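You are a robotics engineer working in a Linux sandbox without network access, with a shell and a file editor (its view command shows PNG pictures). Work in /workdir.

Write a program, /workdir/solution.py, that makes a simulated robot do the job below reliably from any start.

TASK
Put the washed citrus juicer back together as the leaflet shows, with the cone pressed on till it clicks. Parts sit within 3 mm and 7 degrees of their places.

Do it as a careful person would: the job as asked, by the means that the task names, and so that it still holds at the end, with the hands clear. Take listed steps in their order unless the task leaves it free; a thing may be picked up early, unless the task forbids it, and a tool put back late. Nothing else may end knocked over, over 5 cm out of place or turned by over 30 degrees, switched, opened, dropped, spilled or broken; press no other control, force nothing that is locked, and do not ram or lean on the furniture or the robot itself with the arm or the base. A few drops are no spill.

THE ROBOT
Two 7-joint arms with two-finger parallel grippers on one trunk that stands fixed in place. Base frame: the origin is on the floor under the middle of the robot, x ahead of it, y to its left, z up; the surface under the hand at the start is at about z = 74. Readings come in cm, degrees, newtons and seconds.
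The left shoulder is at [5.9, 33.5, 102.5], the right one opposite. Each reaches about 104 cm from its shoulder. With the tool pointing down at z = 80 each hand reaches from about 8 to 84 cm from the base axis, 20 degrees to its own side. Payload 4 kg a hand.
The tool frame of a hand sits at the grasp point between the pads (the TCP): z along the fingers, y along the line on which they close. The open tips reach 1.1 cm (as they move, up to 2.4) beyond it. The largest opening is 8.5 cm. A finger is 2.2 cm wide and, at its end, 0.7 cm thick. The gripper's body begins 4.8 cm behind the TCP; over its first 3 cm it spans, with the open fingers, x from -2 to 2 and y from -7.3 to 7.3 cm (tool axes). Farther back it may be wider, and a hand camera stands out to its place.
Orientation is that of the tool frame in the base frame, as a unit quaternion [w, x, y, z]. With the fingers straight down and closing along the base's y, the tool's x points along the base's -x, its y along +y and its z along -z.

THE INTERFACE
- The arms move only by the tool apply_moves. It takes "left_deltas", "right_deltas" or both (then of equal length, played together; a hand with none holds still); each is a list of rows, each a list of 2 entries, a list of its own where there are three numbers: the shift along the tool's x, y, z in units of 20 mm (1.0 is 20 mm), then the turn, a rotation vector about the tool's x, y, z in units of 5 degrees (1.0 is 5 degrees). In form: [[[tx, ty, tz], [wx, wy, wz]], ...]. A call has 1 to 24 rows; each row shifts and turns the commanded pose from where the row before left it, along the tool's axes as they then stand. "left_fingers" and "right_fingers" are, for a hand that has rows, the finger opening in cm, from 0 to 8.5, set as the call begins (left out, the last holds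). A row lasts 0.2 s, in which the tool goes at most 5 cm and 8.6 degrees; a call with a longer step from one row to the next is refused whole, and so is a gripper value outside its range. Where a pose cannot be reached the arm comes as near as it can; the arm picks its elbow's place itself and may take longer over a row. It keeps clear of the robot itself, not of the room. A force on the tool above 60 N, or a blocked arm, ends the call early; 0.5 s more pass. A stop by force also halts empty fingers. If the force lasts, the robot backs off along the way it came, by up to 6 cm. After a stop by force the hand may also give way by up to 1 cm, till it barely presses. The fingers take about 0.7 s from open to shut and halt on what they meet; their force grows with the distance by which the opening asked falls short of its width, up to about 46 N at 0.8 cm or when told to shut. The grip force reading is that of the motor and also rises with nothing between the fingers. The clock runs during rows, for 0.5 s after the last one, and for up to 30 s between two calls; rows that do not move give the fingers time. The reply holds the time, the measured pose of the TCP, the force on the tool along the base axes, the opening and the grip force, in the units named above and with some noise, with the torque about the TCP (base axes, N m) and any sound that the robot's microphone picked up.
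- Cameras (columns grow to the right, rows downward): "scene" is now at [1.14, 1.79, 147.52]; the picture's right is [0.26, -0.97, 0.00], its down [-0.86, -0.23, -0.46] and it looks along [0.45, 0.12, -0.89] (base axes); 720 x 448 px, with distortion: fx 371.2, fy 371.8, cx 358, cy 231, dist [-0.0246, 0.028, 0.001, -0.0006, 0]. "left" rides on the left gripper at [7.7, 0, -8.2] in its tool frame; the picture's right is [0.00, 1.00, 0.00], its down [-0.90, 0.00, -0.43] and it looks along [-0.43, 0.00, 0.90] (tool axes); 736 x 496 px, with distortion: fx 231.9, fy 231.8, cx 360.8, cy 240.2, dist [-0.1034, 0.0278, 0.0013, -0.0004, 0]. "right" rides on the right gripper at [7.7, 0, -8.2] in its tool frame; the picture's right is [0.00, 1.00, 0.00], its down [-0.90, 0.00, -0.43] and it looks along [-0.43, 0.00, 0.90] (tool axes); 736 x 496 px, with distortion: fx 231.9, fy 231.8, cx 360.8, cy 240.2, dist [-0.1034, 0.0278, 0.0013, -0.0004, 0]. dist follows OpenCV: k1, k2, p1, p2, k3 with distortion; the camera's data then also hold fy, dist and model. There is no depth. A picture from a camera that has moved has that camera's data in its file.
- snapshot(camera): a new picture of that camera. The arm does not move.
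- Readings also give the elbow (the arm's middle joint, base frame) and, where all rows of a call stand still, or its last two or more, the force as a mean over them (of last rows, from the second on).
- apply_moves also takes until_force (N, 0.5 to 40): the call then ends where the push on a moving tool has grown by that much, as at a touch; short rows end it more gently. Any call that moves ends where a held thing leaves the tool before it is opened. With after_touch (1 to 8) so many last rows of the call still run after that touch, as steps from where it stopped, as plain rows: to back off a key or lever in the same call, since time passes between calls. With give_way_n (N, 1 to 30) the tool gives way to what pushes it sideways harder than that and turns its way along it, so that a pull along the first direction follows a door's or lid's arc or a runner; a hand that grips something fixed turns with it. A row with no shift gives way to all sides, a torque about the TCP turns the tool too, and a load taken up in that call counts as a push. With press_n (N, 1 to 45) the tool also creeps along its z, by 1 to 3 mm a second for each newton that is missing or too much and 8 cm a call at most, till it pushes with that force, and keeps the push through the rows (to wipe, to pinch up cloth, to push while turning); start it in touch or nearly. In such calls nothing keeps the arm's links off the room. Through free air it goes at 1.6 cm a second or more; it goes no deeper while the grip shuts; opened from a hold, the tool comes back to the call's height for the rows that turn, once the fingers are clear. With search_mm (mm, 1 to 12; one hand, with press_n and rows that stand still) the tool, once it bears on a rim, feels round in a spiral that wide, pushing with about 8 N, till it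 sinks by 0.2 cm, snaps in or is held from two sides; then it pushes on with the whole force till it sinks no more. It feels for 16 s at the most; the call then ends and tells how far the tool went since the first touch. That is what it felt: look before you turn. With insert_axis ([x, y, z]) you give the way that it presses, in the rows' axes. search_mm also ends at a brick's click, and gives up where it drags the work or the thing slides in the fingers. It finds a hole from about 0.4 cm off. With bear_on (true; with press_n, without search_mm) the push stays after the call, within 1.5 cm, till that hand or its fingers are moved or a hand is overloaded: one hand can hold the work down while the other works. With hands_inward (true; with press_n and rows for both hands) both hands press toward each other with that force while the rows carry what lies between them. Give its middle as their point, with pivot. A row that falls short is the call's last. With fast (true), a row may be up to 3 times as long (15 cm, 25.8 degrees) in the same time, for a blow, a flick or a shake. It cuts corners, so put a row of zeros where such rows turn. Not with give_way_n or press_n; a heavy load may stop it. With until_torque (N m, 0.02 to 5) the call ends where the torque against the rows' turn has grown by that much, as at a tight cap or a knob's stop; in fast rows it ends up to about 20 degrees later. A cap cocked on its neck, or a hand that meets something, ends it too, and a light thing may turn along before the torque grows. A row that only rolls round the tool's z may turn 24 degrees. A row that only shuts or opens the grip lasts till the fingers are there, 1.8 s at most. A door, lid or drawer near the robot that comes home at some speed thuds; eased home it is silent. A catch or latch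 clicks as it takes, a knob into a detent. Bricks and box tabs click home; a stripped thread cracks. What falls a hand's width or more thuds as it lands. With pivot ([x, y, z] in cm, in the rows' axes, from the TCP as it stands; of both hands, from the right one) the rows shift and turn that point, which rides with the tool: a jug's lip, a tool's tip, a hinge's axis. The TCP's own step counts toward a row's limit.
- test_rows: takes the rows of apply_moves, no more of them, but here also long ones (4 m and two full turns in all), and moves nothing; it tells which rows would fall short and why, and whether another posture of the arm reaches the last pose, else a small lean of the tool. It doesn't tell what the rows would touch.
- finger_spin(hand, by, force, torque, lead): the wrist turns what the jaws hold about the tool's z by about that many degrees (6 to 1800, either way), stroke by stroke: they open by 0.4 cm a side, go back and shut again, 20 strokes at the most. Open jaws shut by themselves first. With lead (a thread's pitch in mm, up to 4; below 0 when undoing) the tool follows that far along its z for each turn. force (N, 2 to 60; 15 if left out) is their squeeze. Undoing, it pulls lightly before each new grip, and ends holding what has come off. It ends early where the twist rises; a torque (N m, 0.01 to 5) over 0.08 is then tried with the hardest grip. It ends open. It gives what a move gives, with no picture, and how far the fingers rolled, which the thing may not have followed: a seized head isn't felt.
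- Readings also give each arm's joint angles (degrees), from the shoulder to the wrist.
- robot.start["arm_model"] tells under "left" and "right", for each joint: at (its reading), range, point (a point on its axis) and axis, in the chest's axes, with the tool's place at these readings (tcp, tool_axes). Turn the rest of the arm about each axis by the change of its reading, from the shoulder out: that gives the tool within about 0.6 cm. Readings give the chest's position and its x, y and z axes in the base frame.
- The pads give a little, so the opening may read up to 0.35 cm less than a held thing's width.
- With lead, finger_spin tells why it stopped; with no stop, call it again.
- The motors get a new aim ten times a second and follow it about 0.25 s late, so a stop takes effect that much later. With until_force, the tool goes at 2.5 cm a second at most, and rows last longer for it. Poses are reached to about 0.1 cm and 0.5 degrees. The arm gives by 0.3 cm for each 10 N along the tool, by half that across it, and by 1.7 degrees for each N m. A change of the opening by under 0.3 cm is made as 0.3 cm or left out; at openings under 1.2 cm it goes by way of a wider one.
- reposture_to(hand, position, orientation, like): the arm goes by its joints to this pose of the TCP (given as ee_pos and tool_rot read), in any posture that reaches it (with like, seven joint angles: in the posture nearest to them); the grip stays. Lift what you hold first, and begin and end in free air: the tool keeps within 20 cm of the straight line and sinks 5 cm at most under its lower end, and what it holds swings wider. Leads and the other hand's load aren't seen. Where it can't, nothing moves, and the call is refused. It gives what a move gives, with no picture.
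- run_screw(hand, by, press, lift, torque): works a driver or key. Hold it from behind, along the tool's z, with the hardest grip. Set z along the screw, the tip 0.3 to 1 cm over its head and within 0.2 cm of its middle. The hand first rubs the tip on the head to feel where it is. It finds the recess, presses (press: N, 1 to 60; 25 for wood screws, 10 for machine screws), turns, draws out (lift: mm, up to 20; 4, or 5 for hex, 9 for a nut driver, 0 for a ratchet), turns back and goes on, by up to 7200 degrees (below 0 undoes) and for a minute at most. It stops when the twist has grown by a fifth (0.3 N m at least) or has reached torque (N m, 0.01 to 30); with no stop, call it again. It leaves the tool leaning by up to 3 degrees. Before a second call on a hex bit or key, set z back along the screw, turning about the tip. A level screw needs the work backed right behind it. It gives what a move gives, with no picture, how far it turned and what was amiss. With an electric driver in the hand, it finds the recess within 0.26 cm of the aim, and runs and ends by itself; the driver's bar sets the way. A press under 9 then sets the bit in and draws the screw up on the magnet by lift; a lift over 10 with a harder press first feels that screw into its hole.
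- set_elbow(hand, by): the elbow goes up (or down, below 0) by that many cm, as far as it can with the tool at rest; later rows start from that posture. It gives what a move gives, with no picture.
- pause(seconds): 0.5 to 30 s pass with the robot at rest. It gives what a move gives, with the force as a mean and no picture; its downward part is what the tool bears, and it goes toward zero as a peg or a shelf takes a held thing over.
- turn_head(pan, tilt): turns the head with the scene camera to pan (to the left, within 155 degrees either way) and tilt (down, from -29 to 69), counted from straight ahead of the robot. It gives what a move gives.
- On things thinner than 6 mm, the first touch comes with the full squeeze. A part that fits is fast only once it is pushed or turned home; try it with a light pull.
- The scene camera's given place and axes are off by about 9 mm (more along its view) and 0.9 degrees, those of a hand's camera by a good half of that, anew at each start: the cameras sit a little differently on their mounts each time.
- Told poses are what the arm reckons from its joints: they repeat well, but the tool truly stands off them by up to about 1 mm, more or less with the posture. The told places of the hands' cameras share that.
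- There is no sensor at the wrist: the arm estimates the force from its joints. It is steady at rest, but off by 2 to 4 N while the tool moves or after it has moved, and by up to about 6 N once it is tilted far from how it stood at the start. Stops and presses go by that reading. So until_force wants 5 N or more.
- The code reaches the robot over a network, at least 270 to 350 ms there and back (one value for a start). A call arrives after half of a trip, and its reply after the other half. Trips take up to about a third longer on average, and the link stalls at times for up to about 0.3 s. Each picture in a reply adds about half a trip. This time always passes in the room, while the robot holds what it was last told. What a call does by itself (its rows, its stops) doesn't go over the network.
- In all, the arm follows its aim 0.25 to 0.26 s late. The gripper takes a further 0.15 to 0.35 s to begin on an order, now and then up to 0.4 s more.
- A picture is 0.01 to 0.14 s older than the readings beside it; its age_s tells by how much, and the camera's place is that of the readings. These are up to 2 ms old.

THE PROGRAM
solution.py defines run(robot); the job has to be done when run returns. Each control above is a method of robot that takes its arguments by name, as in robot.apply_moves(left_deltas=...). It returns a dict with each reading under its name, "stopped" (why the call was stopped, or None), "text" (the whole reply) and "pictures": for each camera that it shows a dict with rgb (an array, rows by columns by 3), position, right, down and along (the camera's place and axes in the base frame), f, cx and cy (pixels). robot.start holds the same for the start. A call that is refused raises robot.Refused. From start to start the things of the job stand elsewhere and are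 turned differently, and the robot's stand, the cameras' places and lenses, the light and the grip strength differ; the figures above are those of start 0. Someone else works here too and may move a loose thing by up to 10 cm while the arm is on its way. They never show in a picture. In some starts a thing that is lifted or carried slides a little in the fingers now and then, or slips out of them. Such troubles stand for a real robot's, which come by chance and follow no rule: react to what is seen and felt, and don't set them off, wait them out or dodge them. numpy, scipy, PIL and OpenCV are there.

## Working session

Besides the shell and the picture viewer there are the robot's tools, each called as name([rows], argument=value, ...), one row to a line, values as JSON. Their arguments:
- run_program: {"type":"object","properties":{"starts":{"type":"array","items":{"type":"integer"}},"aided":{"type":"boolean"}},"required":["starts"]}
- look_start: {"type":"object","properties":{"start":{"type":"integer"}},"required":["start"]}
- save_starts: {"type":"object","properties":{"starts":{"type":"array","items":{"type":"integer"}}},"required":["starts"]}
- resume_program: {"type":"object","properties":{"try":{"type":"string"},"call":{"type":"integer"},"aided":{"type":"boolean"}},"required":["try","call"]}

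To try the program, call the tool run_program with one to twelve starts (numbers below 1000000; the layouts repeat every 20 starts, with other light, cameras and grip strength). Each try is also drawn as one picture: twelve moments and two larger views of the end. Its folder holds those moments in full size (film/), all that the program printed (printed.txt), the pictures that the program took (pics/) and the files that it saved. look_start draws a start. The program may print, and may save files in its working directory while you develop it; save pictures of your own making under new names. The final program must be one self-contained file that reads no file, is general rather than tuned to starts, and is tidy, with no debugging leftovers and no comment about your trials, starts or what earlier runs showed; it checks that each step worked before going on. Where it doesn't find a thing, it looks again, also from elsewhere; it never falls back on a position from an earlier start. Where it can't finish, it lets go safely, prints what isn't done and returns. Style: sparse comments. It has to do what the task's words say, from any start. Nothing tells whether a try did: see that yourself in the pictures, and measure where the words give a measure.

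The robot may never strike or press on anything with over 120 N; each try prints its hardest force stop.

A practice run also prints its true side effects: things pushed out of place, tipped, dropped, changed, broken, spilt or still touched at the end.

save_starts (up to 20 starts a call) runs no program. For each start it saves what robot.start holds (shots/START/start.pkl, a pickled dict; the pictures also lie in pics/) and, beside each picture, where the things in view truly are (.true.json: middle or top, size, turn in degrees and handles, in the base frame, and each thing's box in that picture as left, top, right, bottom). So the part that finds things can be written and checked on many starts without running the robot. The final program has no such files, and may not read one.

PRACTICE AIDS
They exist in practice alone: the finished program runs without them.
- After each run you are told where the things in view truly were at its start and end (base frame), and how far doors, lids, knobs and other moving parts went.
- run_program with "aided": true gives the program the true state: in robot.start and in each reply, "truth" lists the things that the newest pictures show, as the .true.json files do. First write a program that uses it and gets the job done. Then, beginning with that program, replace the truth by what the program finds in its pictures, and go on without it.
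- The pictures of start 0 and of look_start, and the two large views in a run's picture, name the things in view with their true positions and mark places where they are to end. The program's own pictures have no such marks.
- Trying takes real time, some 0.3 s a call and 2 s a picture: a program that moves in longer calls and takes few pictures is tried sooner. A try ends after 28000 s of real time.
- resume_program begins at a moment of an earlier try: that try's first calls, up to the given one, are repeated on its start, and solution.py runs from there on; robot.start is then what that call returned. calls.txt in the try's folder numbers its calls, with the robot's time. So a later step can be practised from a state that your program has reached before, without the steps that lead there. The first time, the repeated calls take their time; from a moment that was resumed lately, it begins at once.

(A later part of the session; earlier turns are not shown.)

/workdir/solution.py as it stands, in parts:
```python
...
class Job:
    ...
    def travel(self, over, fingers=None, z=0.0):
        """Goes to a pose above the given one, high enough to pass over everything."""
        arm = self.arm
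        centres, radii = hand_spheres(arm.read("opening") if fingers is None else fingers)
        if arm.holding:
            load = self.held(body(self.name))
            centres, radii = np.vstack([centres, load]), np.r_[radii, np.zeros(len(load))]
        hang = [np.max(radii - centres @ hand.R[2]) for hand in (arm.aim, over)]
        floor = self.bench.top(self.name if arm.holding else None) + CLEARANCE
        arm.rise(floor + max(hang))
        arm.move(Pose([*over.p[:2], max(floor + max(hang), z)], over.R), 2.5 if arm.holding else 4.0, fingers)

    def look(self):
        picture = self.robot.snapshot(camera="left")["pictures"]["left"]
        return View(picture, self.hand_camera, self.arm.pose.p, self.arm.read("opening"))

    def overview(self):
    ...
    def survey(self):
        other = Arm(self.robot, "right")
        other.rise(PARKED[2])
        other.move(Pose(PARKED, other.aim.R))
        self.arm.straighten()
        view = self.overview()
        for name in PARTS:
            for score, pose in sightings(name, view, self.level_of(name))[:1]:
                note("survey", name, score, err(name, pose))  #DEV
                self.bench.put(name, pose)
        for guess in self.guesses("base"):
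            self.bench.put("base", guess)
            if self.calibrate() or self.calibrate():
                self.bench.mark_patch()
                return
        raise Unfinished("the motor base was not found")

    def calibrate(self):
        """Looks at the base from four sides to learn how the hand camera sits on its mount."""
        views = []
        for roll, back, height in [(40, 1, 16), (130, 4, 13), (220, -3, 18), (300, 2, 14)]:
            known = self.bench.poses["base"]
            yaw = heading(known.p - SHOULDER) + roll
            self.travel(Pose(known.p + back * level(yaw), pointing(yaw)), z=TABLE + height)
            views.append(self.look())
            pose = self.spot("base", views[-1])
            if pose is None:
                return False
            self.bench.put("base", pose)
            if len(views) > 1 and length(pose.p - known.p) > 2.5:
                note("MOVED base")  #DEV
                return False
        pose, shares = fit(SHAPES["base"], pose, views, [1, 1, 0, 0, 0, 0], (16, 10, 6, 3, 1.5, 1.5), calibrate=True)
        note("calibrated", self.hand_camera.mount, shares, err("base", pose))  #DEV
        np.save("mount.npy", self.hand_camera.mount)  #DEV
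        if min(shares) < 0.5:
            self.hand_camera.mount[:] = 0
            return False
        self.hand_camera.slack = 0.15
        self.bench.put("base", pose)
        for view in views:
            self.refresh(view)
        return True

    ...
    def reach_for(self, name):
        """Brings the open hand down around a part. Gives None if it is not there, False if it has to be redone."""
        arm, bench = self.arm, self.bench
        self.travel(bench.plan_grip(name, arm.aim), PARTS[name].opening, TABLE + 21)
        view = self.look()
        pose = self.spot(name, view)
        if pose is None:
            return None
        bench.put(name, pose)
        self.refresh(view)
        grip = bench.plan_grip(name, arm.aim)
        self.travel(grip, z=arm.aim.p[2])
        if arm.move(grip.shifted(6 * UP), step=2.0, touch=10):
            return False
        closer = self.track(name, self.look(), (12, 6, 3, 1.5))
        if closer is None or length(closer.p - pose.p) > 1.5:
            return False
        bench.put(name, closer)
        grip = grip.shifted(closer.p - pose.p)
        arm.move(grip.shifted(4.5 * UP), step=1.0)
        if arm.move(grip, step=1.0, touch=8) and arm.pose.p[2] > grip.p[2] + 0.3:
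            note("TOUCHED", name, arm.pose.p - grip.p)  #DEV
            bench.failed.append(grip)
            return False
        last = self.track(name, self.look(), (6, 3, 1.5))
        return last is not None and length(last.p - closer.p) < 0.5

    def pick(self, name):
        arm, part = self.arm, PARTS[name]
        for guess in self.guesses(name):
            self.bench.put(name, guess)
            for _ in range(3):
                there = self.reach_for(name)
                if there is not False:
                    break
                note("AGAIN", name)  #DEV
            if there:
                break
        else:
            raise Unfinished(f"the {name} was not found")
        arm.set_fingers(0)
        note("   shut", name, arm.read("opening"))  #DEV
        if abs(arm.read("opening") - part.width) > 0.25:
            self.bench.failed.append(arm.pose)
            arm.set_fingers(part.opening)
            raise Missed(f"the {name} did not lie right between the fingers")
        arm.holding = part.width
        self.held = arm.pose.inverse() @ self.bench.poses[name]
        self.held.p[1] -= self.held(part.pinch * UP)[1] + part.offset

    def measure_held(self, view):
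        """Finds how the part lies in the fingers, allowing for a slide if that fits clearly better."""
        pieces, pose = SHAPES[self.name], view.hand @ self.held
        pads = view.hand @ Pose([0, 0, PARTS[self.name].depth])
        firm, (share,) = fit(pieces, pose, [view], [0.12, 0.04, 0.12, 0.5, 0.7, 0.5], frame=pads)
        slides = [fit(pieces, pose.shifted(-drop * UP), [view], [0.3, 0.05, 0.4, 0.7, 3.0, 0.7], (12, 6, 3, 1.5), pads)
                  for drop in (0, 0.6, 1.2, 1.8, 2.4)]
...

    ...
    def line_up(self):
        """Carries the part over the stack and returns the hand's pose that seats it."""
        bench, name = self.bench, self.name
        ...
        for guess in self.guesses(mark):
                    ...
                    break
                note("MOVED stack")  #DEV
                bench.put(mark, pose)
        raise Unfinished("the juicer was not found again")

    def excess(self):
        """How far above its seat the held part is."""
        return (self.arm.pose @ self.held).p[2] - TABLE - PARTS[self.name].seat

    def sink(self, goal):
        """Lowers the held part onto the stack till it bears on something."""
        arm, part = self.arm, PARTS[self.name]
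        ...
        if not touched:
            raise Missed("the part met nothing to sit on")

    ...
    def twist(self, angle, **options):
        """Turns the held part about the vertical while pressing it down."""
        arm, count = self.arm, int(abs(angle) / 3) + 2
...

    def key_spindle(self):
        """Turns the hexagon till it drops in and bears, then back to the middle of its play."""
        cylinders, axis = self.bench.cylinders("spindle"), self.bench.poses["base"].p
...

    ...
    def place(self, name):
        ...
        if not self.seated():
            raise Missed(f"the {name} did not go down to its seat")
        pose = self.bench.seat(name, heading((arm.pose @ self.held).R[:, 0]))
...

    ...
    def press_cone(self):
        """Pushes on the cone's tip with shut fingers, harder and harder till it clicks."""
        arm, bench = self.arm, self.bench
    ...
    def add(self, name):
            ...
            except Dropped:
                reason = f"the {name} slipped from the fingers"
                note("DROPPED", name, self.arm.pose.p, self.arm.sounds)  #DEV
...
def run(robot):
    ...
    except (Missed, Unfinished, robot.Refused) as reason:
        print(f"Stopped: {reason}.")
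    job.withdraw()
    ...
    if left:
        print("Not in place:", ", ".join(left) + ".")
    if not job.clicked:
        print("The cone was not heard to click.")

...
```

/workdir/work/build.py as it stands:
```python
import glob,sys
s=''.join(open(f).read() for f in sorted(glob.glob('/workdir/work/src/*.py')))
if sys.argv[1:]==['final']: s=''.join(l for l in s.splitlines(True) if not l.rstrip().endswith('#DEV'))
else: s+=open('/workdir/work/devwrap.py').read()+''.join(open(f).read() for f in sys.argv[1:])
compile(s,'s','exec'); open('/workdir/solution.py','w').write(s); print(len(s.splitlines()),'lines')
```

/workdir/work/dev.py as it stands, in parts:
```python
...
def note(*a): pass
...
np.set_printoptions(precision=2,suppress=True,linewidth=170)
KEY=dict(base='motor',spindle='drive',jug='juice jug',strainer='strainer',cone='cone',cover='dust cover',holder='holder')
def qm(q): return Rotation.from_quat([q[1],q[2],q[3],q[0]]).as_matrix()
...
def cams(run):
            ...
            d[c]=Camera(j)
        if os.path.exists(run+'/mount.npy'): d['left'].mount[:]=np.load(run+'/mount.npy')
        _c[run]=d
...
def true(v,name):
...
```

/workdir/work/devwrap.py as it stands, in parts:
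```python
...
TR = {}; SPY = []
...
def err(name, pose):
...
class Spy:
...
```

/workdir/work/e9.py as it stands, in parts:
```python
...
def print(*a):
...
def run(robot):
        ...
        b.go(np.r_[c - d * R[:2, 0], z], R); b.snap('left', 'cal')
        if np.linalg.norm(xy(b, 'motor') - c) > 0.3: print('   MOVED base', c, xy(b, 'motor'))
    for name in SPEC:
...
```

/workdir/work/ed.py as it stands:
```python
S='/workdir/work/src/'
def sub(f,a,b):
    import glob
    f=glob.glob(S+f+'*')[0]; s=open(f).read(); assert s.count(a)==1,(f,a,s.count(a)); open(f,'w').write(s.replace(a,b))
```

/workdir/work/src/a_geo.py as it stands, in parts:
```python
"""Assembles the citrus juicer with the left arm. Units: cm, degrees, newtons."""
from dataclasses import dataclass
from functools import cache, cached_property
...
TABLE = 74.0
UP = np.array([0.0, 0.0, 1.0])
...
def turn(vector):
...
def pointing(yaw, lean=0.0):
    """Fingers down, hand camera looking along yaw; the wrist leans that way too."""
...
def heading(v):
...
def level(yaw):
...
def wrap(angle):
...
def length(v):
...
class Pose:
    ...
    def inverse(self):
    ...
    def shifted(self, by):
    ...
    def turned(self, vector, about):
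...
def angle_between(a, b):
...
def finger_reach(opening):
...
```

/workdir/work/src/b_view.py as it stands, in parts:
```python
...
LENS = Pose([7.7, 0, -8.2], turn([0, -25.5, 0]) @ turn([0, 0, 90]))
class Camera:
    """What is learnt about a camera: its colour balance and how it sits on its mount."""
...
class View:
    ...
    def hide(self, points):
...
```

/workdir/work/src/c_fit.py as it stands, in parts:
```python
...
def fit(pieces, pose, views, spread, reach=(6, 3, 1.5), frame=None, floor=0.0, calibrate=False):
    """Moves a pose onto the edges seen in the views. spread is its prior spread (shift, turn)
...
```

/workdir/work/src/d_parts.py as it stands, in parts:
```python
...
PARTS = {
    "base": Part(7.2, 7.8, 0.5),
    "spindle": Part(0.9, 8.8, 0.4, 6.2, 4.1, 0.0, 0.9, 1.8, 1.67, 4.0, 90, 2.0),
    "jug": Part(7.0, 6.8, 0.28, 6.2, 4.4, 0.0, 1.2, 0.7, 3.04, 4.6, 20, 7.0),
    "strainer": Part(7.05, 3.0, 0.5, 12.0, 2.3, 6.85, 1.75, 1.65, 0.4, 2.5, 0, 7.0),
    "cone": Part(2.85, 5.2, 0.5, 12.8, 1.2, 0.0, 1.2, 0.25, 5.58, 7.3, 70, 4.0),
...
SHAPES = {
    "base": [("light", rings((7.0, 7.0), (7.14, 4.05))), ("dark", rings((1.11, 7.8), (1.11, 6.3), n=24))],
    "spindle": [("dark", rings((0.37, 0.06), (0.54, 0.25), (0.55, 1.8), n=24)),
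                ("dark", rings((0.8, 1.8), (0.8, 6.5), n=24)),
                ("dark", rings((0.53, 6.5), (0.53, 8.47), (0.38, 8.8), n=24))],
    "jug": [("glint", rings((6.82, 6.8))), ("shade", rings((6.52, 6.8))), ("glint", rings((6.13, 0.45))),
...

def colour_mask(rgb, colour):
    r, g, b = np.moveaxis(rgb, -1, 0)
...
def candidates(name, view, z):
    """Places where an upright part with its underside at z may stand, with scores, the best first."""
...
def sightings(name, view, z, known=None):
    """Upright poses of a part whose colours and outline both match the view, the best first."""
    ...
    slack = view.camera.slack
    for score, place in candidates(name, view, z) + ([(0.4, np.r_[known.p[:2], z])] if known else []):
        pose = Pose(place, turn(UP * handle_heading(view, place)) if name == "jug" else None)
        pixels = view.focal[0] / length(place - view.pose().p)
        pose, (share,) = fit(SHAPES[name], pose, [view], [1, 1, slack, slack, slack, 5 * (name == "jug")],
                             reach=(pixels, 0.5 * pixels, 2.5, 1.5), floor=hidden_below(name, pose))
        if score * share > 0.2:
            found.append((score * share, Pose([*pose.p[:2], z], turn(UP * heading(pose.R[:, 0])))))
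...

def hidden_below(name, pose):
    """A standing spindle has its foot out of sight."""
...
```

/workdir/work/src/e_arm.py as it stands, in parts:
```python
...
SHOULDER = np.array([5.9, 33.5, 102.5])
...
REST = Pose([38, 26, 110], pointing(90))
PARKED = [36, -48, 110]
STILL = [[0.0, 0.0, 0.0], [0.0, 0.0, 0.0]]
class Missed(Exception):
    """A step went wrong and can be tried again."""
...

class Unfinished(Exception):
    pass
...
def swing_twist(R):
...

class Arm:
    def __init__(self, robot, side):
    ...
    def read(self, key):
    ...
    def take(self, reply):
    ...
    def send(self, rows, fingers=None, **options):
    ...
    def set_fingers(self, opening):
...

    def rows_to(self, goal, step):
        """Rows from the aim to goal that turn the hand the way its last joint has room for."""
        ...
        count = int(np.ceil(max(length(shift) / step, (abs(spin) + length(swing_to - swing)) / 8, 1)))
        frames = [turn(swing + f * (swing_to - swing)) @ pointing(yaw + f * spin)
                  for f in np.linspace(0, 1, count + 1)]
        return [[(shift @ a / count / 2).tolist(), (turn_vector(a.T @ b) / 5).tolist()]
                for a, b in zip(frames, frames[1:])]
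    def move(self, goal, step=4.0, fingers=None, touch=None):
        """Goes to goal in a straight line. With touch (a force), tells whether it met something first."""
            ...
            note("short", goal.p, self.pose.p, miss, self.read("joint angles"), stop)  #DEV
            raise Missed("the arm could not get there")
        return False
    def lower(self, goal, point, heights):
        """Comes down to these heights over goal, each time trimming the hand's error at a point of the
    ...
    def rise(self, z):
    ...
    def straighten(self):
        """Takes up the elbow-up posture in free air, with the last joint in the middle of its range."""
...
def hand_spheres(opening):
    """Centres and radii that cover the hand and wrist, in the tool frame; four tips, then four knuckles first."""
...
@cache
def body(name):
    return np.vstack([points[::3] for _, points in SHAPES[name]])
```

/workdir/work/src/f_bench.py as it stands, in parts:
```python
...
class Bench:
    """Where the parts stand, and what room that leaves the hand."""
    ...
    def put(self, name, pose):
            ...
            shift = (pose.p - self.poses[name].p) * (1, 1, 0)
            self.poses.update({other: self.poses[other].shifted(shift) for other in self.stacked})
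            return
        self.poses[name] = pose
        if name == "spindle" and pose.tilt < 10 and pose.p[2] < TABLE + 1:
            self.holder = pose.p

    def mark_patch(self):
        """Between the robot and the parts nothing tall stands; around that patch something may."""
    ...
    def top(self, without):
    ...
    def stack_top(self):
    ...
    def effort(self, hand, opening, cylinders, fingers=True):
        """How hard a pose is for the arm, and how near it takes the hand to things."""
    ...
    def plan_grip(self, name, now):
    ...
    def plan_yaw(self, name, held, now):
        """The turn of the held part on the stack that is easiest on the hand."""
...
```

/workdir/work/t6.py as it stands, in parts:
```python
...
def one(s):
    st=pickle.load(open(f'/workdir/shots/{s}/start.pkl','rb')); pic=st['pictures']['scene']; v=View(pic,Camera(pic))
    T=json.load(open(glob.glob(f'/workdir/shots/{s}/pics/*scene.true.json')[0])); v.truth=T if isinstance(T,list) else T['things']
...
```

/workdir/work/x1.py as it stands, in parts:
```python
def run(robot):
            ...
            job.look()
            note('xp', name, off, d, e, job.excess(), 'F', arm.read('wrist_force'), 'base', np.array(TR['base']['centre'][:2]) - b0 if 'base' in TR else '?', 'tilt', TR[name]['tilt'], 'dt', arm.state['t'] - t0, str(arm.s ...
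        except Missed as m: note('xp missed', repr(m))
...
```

```bash
cd /workdir; cp -r work/src work/src_v1; cat > work/src/h_job.py <<'E'


# ---------------------------------------------------------------- the job

ORDER = ["spindle", "jug", "strainer", "cone", "cover"]
GUIDES = {"spindle": "base", "jug": "base", "strainer": "base", "cone": "strainer", "cover": "strainer"}
CLEARANCE = 1.8


class Job:
    def __init__(self, robot):
        self.robot = robot
        self.arm = Arm(robot, "left")
        self.bench = Bench()
        self.hand_camera, self.head_camera = (Camera(robot.start["pictures"][k]) for k in ("left", "scene"))
        self.name = None
        self.held = None
        self.clicked = False

    # ---- getting about

    def travel(self, over, fingers=None, z=0.0):
        """Goes to a pose above the given one, high enough to pass over everything."""
        arm = self.arm
        centres, radii = hand_spheres(arm.read("opening") if fingers is None else fingers)
        if arm.holding:
            load = self.held(body(self.name))
            centres, radii = np.vstack([centres, load]), np.r_[radii, np.zeros(len(load))]
        hang = max(np.max(radii - centres @ R[2]) for R in frames_between(arm.aim.R, over.R, 4))
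        floor = self.bench.top(self.name if arm.holding else None) + CLEARANCE + hang
        arm.rise(floor)
        arm.move(Pose([*over.p[:2], max(floor, z)], over.R), 2.5 if arm.holding else 4.0, fingers)

    def look(self):
        picture = self.robot.snapshot(camera="left")["pictures"]["left"]
        view = View(picture, self.hand_camera, self.arm.pose.p, self.arm.read("opening"))
        return view

    def overview(self):
        return View(self.robot.snapshot(camera="scene")["pictures"]["scene"], self.head_camera)

    # ---- finding things

    def level_of(self, name):
        return TABLE + (PARTS[name].seat if name in self.bench.stacked else 0.4 * (name == "spindle"))

    def standing(self, name, pose):
        return pose.tilt < 4 and abs(pose.p[2] - self.level_of(name)) < 0.5

    def track(self, name, view, reach):
        pose = self.bench.poses[name]
        spread = [0.6, 0.6, 0.1, 0.7, 0.7, 4 * (name == "jug" or pose.tilt > 10)]
        pose, (share,) = fit(SHAPES[name], pose, [view], spread, reach, Pose(pose(middle(name))),
                             hidden_below(name, pose))
        note("   track", name, share, err(name, pose))  #DEV
        return pose if share > PARTS[name].proof else None

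    def spot(self, name, view):
        """A part's pose, if the view shows it near where it was or plainly elsewhere."""
        known = self.bench.poses.get(name)
        if known and not self.standing(name, known):
            return self.track(name, view, (8, 4, 2.5, 1.5))
        for score, pose in sightings(name, view, self.level_of(name), known):
            near = known is not None and length((pose.p - known.p)[:2]) < 4
            if score > (0.2 if near else 0.55):
                note("   spot", name, score, err(name, pose))  #DEV
                return pose
        return None

    def refresh(self, view):
        for name in ORDER:
            known = self.bench.poses.get(name)
            if name not in self.bench.stacked + [self.name] and (not known or length(known.p - view.hand.p) < 36):
                if pose := self.spot(name, view):
                    self.bench.put(name, pose)

    def hunt(self, name, place):
        """Looks at a place from four sides for a part that stands or lies there."""
        views = []
        for roll in (60, 140, 220, 300):
            yaw = heading(np.r_[place, 0] - SHOULDER) + roll
            with suppress(Stuck):
                self.travel(Pose(np.r_[place, 0] - 2 * level(yaw), pointing(yaw)), z=TABLE + 22)
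                views.append(self.look())
        upright = sorted((found for view in views for found in sightings(name, view, self.level_of(name))),
                         key=lambda found: -found[0])
        starts = [pose for _, pose in upright[:3]]
        if name not in self.bench.stacked:
            starts += lumps(name, views, place)
        return confirmed(name, views, starts)

    def guesses(self, name):
        """Poses that a part may have: the last one seen, then what other views suggest."""
        known = self.bench.poses.get(name)
        if known:
            yield known
            note("HUNT", name)  #DEV
            yield from self.hunt(name, known.p[:2])
        note("SEARCH", name)  #DEV
        self.travel(REST, z=REST.p[2])
        for _, pose in sightings(name, self.overview(), self.level_of(name))[:2]:
            yield pose
        for place in [(42, 12), (42, 38), (42, -10)]:
            yield from self.hunt(name, place)

    def survey(self):
        other = Arm(self.robot, "right")
        other.rise(PARKED[2])
        other.move(Pose(PARKED, other.aim.R))
        self.arm.straighten()
        view = self.overview()
        for name in PARTS:
            for score, pose in sightings(name, view, self.level_of(name))[:1]:
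                note("survey", name, score, err(name, pose))  #DEV
                self.bench.put(name, pose)
        for guess in self.guesses("base"):
            self.bench.put("base", guess)
            with suppress(Stuck):
                if self.calibrate() or self.calibrate():
                    self.bench.mark_patch()
                    return
        raise Unfinished("the motor base was not found")

    def calibrate(self):
        """Looks at the base from four sides to learn how the hand camera sits on its mount."""
        views = []
        for roll, back, height in [(40, 1, 16), (130, 4, 13), (220, -3, 18), (300, 2, 14)]:
            known = self.bench.poses["base"]
            yaw = heading(known.p - SHOULDER) + roll
            self.travel(Pose(known.p + back * level(yaw), pointing(yaw)), z=TABLE + height)
            views.append(self.look())
            pose = self.spot("base", views[-1])
            if pose is None:
                return False
            self.bench.put("base", pose)
            if len(views) > 1 and length(pose.p - known.p) > 2.5:
                note("MOVED base")  #DEV
                return False
        pose, shares = fit(SHAPES["base"], pose, views, [1, 1, 0, 0, 0, 0], (16, 10, 6, 3, 1.5, 1.5), calibrate=True)
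        note("calibrated", self.hand_camera.mount, shares, err("base", pose))  #DEV
        np.save("mount.npy", self.hand_camera.mount)  #DEV
        if min(shares) < 0.5:
            self.hand_camera.mount[:] = 0
            return False
        self.hand_camera.slack = 0.15
        self.bench.put("base", pose)
        for view in views:
            self.refresh(view)
        return True

    # ---- taking a part

    def reach_for(self, name):
        """Brings the open hand down around a part. Gives None if it is not there, False if it has to be redone."""
        arm, bench = self.arm, self.bench
        self.travel(bench.plan_grip(name, arm.aim), PARTS[name].opening, TABLE + 21)
        view = self.look()
        pose = self.spot(name, view)
        if pose is None:
            return None
        bench.put(name, pose)
        self.refresh(view)
        grip = bench.plan_grip(name, arm.aim)
        self.travel(grip, z=arm.aim.p[2])
        if arm.move(grip.shifted(6 * UP), step=2.0, touch=10):
            return False
        closer = self.track(name, self.look(), (12, 6, 3, 1.5))
        if closer is None or length(closer.p - pose.p) > 1.5:
            return False
        bench.put(name, closer)
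        grip = grip.shifted(closer(PARTS[name].pinch * UP) - pose(PARTS[name].pinch * UP))
        arm.move(grip.shifted(4.5 * UP), step=1.0)
        if arm.move(grip, step=1.0, touch=8) and arm.pose.p[2] > grip.p[2] + 0.3:
            note("TOUCHED", name, arm.pose.p - grip.p)  #DEV
            bench.failed.append(grip)
            return False
        last = self.track(name, self.look(), (6, 3, 1.5))
        return last is not None and length(last.p - closer.p) < 0.5

    def pick(self, name):
        arm, bench, part = self.arm, self.bench, PARTS[name]
        for guess in self.guesses(name):
            bench.put(name, guess)
            for _ in range(3):
                there = self.reach_for(name)
                if there is not False:
                    break
                note("AGAIN", name)  #DEV
            if there:
                break
        else:
            raise Unfinished(f"the {name} was not found")
        arm.set_fingers(0)
        note("   shut", name, arm.read("opening"))  #DEV
        if abs(arm.read("opening") - part.width) > 0.25:
            bench.failed.append(arm.pose)
            arm.set_fingers(part.opening)
            raise Missed(f"the {name} did not lie right between the fingers")
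        arm.holding = part.width
        self.held = arm.pose.inverse() @ bench.poses[name]
        self.held.p[1] -= self.held(part.pinch * UP)[1] + part.offset
        if name == "spindle" and bench.holder is None:
            bench.holder = bench.poses[name].p

    def measure_held(self, view):
        """Finds how the part lies in the fingers, allowing for a slide if that fits clearly better."""
        pieces, pose = SHAPES[self.name], view.hand @ self.held
        pads = view.hand @ Pose([0, 0, PARTS[self.name].depth])
        firm, (share,) = fit(pieces, pose, [view], [0.12, 0.04, 0.12, 0.5, 0.7, 0.5], frame=pads)
        slides = [fit(pieces, pose.shifted(-drop * UP), [view], [0.3, 0.05, 0.4, 0.7, 3.0, 0.7], (12, 6, 3, 1.5), pads)
                  for drop in (0, 0.6, 1.2, 1.8, 2.4)]
        slid, (other,) = max(slides, key=lambda slide: slide[1])
        note("   held", self.name, share, err(self.name, firm), other, err(self.name, slid), "prior", err(self.name, pose))  #DEV
        self.held = view.hand.inverse() @ (slid if other > share + 0.1 else firm)
        view.hide((view.hand @ self.held)(body(self.name)))

    # ---- putting it on the stack

    def find_stack(self, view):
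        """Places the stack by the piece that guides the held part, if it is where it was."""
        guide = GUIDES[self.name]
        known = self.bench.poses[guide]
        pieces = SHAPES[guide] if self.name in ("spindle", "cone") else SHAPES[guide][:1]
        if self.name == "strainer":
            pieces = pieces + [("dark", points + PARTS["spindle"].seat * UP) for _, points in SHAPES["spindle"][1:]]
        pose, (share,) = fit(pieces, known, [view], [0.4, 0.4, 0.03, 0, 0, 0], (10, 6, 3, 1.5))
        note("   stack", guide, share, err(guide, pose), "shift", pose.p - known.p)  #DEV
        if share > 0.45 and length(pose.p - known.p) < 1.0:
            self.bench.put(guide, pose)
            return True
        return False

    def line_up(self):
        """Carries the part over the stack and returns the hand's pose that seats it."""
        bench, name = self.bench, self.name
        mark = "strainer" if "strainer" in bench.stacked else "base"
        for guess in self.guesses(mark):
            bench.put(mark, guess)
            for _ in range(2):
                yaw = bench.plan_yaw(name, self.held, self.arm.aim)
                goal = bench.seat(name, yaw) @ self.held.inverse()
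                self.travel(goal.shifted(PARTS[name].peek * level(heading(goal(self.held.p) - goal(LENS.p)))))
                view = self.look()
                self.measure_held(view)
                if self.find_stack(view):
                    return bench.seat(name, yaw) @ self.held.inverse()
                pose = self.spot(mark, view)
                if pose is None:
                    break
                note("MOVED stack")  #DEV
                bench.put(mark, pose)
        raise Unfinished("the juicer was not found again")

    def excess(self):
        """How far above its seat the held part is."""
        return (self.arm.pose @ self.held).p[2] - TABLE - PARTS[self.name].seat

    def seated(self):
        if abs(self.excess()) > 0.35:
            self.measure_held(self.look())
        return abs(self.excess()) < 0.4

    def sink(self, goal):
        """Lowers the held part onto the stack till it bears on something."""
        arm, part = self.arm, PARTS[self.name]
        entry = self.bench.stack_top() + 0.3 - TABLE - part.seat
        stops = [h for h in (2.4, 1.9, 1.2, 0.5) if h < entry - 0.4 and part.radius > 5]
        touched = arm.lower(goal, self.held.p, [entry + 0.45, entry, *stops, -0.9])
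        note("   sink", touched, self.excess(), (arm.pose.p - goal.p)[:2], arm.read("wrist_force"))  #DEV
        if not touched:
            raise Missed("the part met nothing to sit on")

    def twist(self, angle, **options):
        """Turns the held part about the vertical while pressing it down."""
        arm, count = self.arm, int(abs(angle) / 3) + 2
        arm.press([[[0, 0, 0], (arm.pose.R[2] * angle / count / 5).tolist()]] * count,
                  pivot=self.held.p.tolist(), **options)
        note("   twist", angle, self.excess(), swing_twist(arm.pose.R)[1], str(arm.state["stopped"])[:40])  #DEV

    def key_spindle(self):
        """Turns the hexagon till it drops in and bears, then back to the middle of its play."""
        cylinders, axis = self.bench.cylinders("spindle"), self.bench.poses["base"].p
        way = min((1, -1), key=lambda w: self.bench.effort(self.arm.aim.turned(66 * w * UP, axis), 2, cylinders, False))
        first, sunk = self.arm.pose, max(self.excess() - 0.4, 0.4)
        for _ in range(6):
            self.twist(way * 24, press_n=10, until_torque=0.15)
            if self.excess() < sunk or angle_between(self.arm.pose, first) > 62:
                break
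        self.twist(-5 * way, press_n=14)
        if 0.3 < self.excess() < sunk:
            self.twist(-3 * way, press_n=18)
            self.twist(3 * way, press_n=18)

    def place(self, name):
        arm = self.arm
        goal = self.line_up()
        arm.sounds = ""
        self.sink(goal)
        if name == "spindle":
            self.key_spindle()
        seated = self.seated()
        if not seated and name != "strainer":
            arm.press([STILL] * 2, press_n=9, search_mm=4)
            note("FEEL", name, self.excess(), str(arm.state["stopped"])[25:90])  #DEV
            if name == "spindle":
                self.key_spindle()
            seated = self.seated()
        if not seated:
            raise Missed(f"the {name} did not go down to its seat")
        self.bench.put(name, self.bench.seat(name, heading((arm.pose @ self.held).R[:, 0])))
        arm.set_fingers(PARTS[name].width + 1.4)

    def seen_on_stack(self, name, view):
        seat = self.bench.poses[name]
        pose, (share,) = fit(SHAPES[name], seat, [view], [0.3, 0.3, 0, 0, 0, 4 * (name == "jug")],
                             floor=hidden_below(name, seat))
        note("   on stack", name, share, err(name, pose))  #DEV
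        return pose if share > PARTS[name].proof - 0.15 * (name != self.name) else None

    def check(self, name, leeway):
        """Looks whether the part that was let go sits on the spindle's axis."""
        bench, hand = self.bench, self.arm.aim
        for over in (hand, Pose(hand.p, pointing(heading(hand.p - SHOULDER) + 120))):
            self.travel(over)
            view = self.look()
            if pose := self.seen_on_stack(name, view):
                break
        else:
            raise Missed(f"the {name} is not seen in its place")
        if name in ("spindle", "cone"):
            bench.stacked.append(name)
            bench.put(name, pose)
            return
        centre = "cone" if name == "cover" else "spindle"
        axis = self.seen_on_stack(centre, view)
        if axis:
            bench.put(centre, axis)
        bench.put(name, pose)
        off = length((pose.p - bench.poses[centre].p)[:2])
        note("check" if off < 0.2 and axis else "CHECK", name, off, bool(axis))  #DEV
        if axis and off > (0.3 if name == "cover" else 0.2) + leeway:
            raise Missed(f"the {name} sits off the axis")
        bench.stacked.append(name)

    def push_tip(self):
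        """Pushes on the cone's tip with shut fingers, harder and harder till it clicks."""
        arm, bench = self.arm, self.bench
        tip = np.r_[bench.poses["cone"].p[:2], bench.stack_top() + finger_reach(0)]
        hand = Pose(tip, pointing(heading(tip - SHOULDER) + 180))
        self.travel(hand, 0)
        if arm.move(hand.shifted(-0.9 * UP), step=0.4, touch=7) and abs(arm.pose.p[2] - tip[2]) < 0.6:
            idle = arm.read("wrist_force")[2] - 2
            for _ in range(12):
                push = arm.read("wrist_force")[2] - idle
                if "snap" in arm.sounds or push > 50 or arm.pose.p[2] < tip[2] - 1:
                    break
                drift = (arm.pose.p - tip) * (1, 1, 0)
                goal = arm.aim.shifted(-0.6 * drift - UP * np.clip((54 - push) / 25, 0.15, 0.35))
                rows, arm.aim = arm.rows_to(goal, 0.12), goal
                if arm.send(rows):
                    break
                note("   press", arm.pose.p - tip, arm.read("wrist_force"), arm.sounds)  #DEV
        arm.move(hand.shifted(2 * UP), step=1.0)
        return "snap" in arm.sounds

    def press_cone(self):
        self.clicked = self.push_tip()
        if not self.clicked:
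            note("NO CLICK")  #DEV
            for pose in self.hunt("strainer", self.bench.poses["strainer"].p[:2])[:1]:
                self.bench.put("strainer", pose)
                self.clicked = self.push_tip()

    def add(self, name):
        self.name, self.bench.failed = name, []
        reason, checks = "", 0
        for _ in range(8):
            try:
                if not self.arm.holding:
                    self.pick(name)
                self.place(name)
                checks += 1
                return self.check(name, 0.1 * (checks - 1))
            except Dropped:
                reason = f"the {name} slipped from the fingers"
                note("DROPPED", name, self.arm.pose.p, self.arm.sounds)  #DEV
                self.bench.put(name, Pose([*(self.arm.pose @ self.held).p[:2], self.level_of(name)]))
                self.arm.take(self.robot.pause(seconds=2))
            except Missed as miss:
                reason = str(miss)
                note("MISSED", name, reason)  #DEV
                if isinstance(miss, Stuck):
                    self.bench.failed.append(miss.goal)
                    self.arm.straighten()
        raise Unfinished(reason)

    def withdraw(self):
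        """Sets down what is still held where it was taken from, and moves the hand clear."""
        arm = self.arm
        if arm.holding:
            with suppress(Missed):
                back = self.bench.poses[self.name] @ self.held.inverse()
                self.travel(back)
                arm.move(back.shifted(-UP), step=0.5, touch=7)
                arm.set_fingers(PARTS[self.name].width + 1.4)
        with suppress(Missed):
            self.travel(REST, z=REST.p[2])


def run(robot):
    job = Job(robot)
    try:
        job.survey()
        for name in ORDER:
            job.add(name)
            if name == "cone":
                job.press_cone()
    except (Missed, Unfinished, robot.Refused) as reason:
        print(f"Stopped: {reason}.")
    job.withdraw()
    left = [name for name in ORDER if name not in job.bench.stacked]
    if left:
        print("Not in place:", ", ".join(left) + ".")
    if not job.clicked:
        print("The cone was not heard to click.")
E
cat > /tmp/e3.py <<'E'
exec(open('/workdir/work/ed.py').read())
sub('h','''        view = View(picture, self.hand_camera, self.arm.pose.p, self.arm.read("opening"))
        return view
''','''        return View(picture, self.hand_camera, self.arm.pose.p, self.arm.read("opening"))
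''')
sub('a','from dataclasses','from contextlib import suppress\nfrom dataclasses')
sub('e','''class Unfinished''','''class Stuck(Missed):
    def __init__(self, goal):
        super().__init__("the arm could not get there")
        self.goal = goal


class Unfinished''')
sub('e','raise Missed("the arm could not get there")','raise Stuck(goal)')
sub('e','''class Arm:''','''def frames_between(start, end, count, spin=None):
    """Orientations that change the hand's lean and its spin about the vertical evenly."""
    (swing, yaw), (swing_to, yaw_to) = swing_twist(start), swing_twist(end)
    spin = wrap(yaw_to - yaw) if spin is None else spin
    return [turn(swing + f * (swing_to - swing)) @ pointing(yaw + f * spin) for f in np.linspace(0, 1, count + 1)]


class Arm:''')
sub('e','''        frames = [turn(swing + f * (swing_to - swing)) @ pointing(yaw + f * spin)
                  for f in np.linspace(0, 1, count + 1)]
''','''        frames = frames_between(self.aim.R, goal.R, count, spin)
''')
sub('e','''    def rows_to(''','''    def press(self, rows, **options):
        self.send(rows, insert_axis=(-self.pose.R[2]).tolist(), **options)
        self.aim = self.pose

    def rows_to(''')
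sub('f','''        self.poses[name] = pose
        if name == "spindle" and pose.tilt < 10 and pose.p[2] < TABLE + 1:
            self.holder = pose.p
''','''        else:
            self.poses[name] = pose
''')
sub('f','''for other in self.stacked})
            return
''','''for other in self.stacked})
''')
sub('f','''@cache
def body(name):
    return np.vstack([points[::3] for _, points in SHAPES[name]])


''','')
sub('d','''def colour_mask(''','''@cache
def body(name):
    return np.vstack([points[::3] for _, points in SHAPES[name]])


def middle(name):
    return PARTS[name].height / 2 * UP


def colour_mask(''')
sub('d','''        pose, (share,) = fit(SHAPES[name], pose, [view], [1, 1, slack, slack, slack, 5 * (name == "jug")],
                             reach=(pixels, 0.5 * pixels, 2.5, 1.5), floor=hidden_below(name, pose))
''','''        reach = [2 * pixels] * rough + [pixels, 0.5 * pixels, 2.5, 1.5]
        pose, (share,) = fit(SHAPES[name], pose, [view], [1, 1, slack, slack, slack, 5 * (name == "jug")], reach,
                             floor=hidden_below(name, pose))
''')
sub('d','''    for score, place in candidates(name, view, z) + ([(0.4, np.r_[known.p[:2], z])] if known else []):
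''','''    starts = [(score, place, False) for score, place in candidates(name, view, z)]
    for score, place, rough in starts + ([(0.4, np.r_[known.p[:2], z], True)] if known else []):
''')
sub('d','''def hidden_below(''','''def lumps(name, views, place):
    return []


def confirmed(name, views, starts):
    return []


def hidden_below(''')
E
python /tmp/e3.py; sed -n '/^def grip_on/,/^# ---/p' work/src/f_bench.py | head -20
cat > work/x2.py <<'E'

def run(robot):
    """Throws parts about on purpose and records the hunt's views."""
    SPY[:] = [Spy(robot)]; job = Job(SPY[0]); arm = job.arm; bench = job.bench
    job.survey()
    seed = int(abs(bench.poses['base'].p[1]) * 1000); rng = np.random.default_rng(seed); mode = int(open('/workdir/work/mode').read()) if False else MODE(bench)
    def drop(name, at, height, lean=0):
        job.name = name; job.pick(name); job.travel(arm.aim)
        yaw = heading(at - SHOULDER) + 180
        R = pointing(yaw, lean); hand = Pose([0, 0, 0], R); pts = (hand @ job.held)(body(name))
        c = (hand @ job.held)(middle(name))
        goal = Pose([at[0] - c[0], at[1] - c[1], TABLE + height - pts[:, 2].min()], R)
        job.travel(goal); arm.move(goal, step=1.5, touch=8); arm.set_fingers(PARTS[name].width + 2); job.robot.pause(seconds=2)
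        job.hunt(name, at[:2]); note('XP', name, at, str(TR.get(name)))
    b = bench.poses['base'].p; home = {k: v.p.copy() for k, v in bench.poses.items()}
    if mode == 0:
        drop('cone', home['cone'], 1.5, 55)
        drop('spindle', home['spindle'] + [1.2, 0.6, 0], 3.5)
        drop('strainer', b + 10 * (home['strainer'] - b) / length(home['strainer'] - b), 8.5)
        drop('cover', b + 10 * (home['cover'] - b) / length(home['cover'] - b), 8.5)
    elif mode == 1:
        drop('spindle', b + [2.5, 1, 0], 8, 12)
        drop('cone', home['strainer'] + [5, 1, 0], 4, 20)
        drop('jug', b + 9 * (home['jug'] - b) / length(home['jug'] - b), 8.5)
    else:
        job.add('spindle'); job.add('jug')
        drop('strainer', b + [1.5, 1, 0], 15.5)
        drop('cone', b + [-3, 1, 0], 17, 10)
        drop('cover', b + [1, -2.5, 0], 20.5)
    job.withdraw()
def MODE(bench): return int(round(bench.poses['base'].p[0] / 3)) % 3
E
python work/build.py work/x2.py; python - <<'E'
import json,glob
for s in range(20):
    t=json.load(open(glob.glob(f'/workdir/shots/{s}/pics/*scene.true.json')[0]))
    t=t if isinstance(t,list) else t.get('things',t)
    b=[x for x in t if 'motor' in x['name']][0]; c=b.get('centre') or b.get('middle'); print(s,c[0],round(c[0]/3,2),round(c[0]/3)%3,end=' | ')
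E
```

```text
1183 lines
0 46.3 15.43 0 | 1 46.7 15.57 1 | 2 51.0 17.0 2 | 3 55.2 18.4 0 | 4 35.5 11.83 0 | 5 44.6 14.87 0 | 6 49.2 16.4 1 | 7 47.2 15.73 1 | 8 47.7 15.9 1 | 9 44.9 14.97 0 | 10 52.0 17.33 2 | 11 54.8 18.27 0 | 12 51.4 17.13 2 | 13 36.3 12.1 0 | 14 43.9 14.63 0 | 15 49.9 16.63 2 | 16 44.6 14.87 0 | 17 47.2 15.73 1 | 18 54.8 18.27 0 | 19 45.2 15.07 0 | Traceback (most recent call last):
  File "/tmp/e3.py", line 42, in <module>
    sub('f','''@cache
    ~~~^^^^^^^^^^^^^^
    def body(name):
    ^^^^^^^^^^^^^^^
    ...<2 lines>...
    
    
    ''','')
    ^^^^^^^
  File "<string>", line 4, in sub
AssertionError: ('/workdir/work/src/f_bench.py', '@cache\ndef body(name):\n    return np.vstack([points[::3] for _, points in SHAPES[name]])\n\n\n', 0)
```

```bash
cd /workdir; tail -8 work/src/e_arm.py; python - <<'E'
s=open('/tmp/e3.py').read()
i=s.index("sub('f','''@cache")
rest=s[i:].replace("""sub('f','''@cache
def body(name):
    return np.vstack([points[::3] for _, points in SHAPES[name]])


''','')""","""sub('e','''

@cache
def body(name):
    return np.vstack([points[::3] for _, points in SHAPES[name]])
''','')""")
exec("exec(open('/workdir/work/ed.py').read())\n"+rest)
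E
python work/build.py work/x2.py; python -m pyflakes solution.py 2>/dev/null | head
```

```text
    tips = [(x, 0, finger_reach(part.width)) for x in (-1.1, 1.1)]
    hand = pose @ hand.shifted(UP * max(0, part.lowest - hand(tips)[:, 2].min()))
    return hand.shifted(UP * max(0, pose(body(name))[:, 2].min() + 0.15 - hand(tips)[:, 2].min()))


@cache
def body(name):
    return np.vstack([points[::3] for _, points in SHAPES[name]])
1197 lines
```

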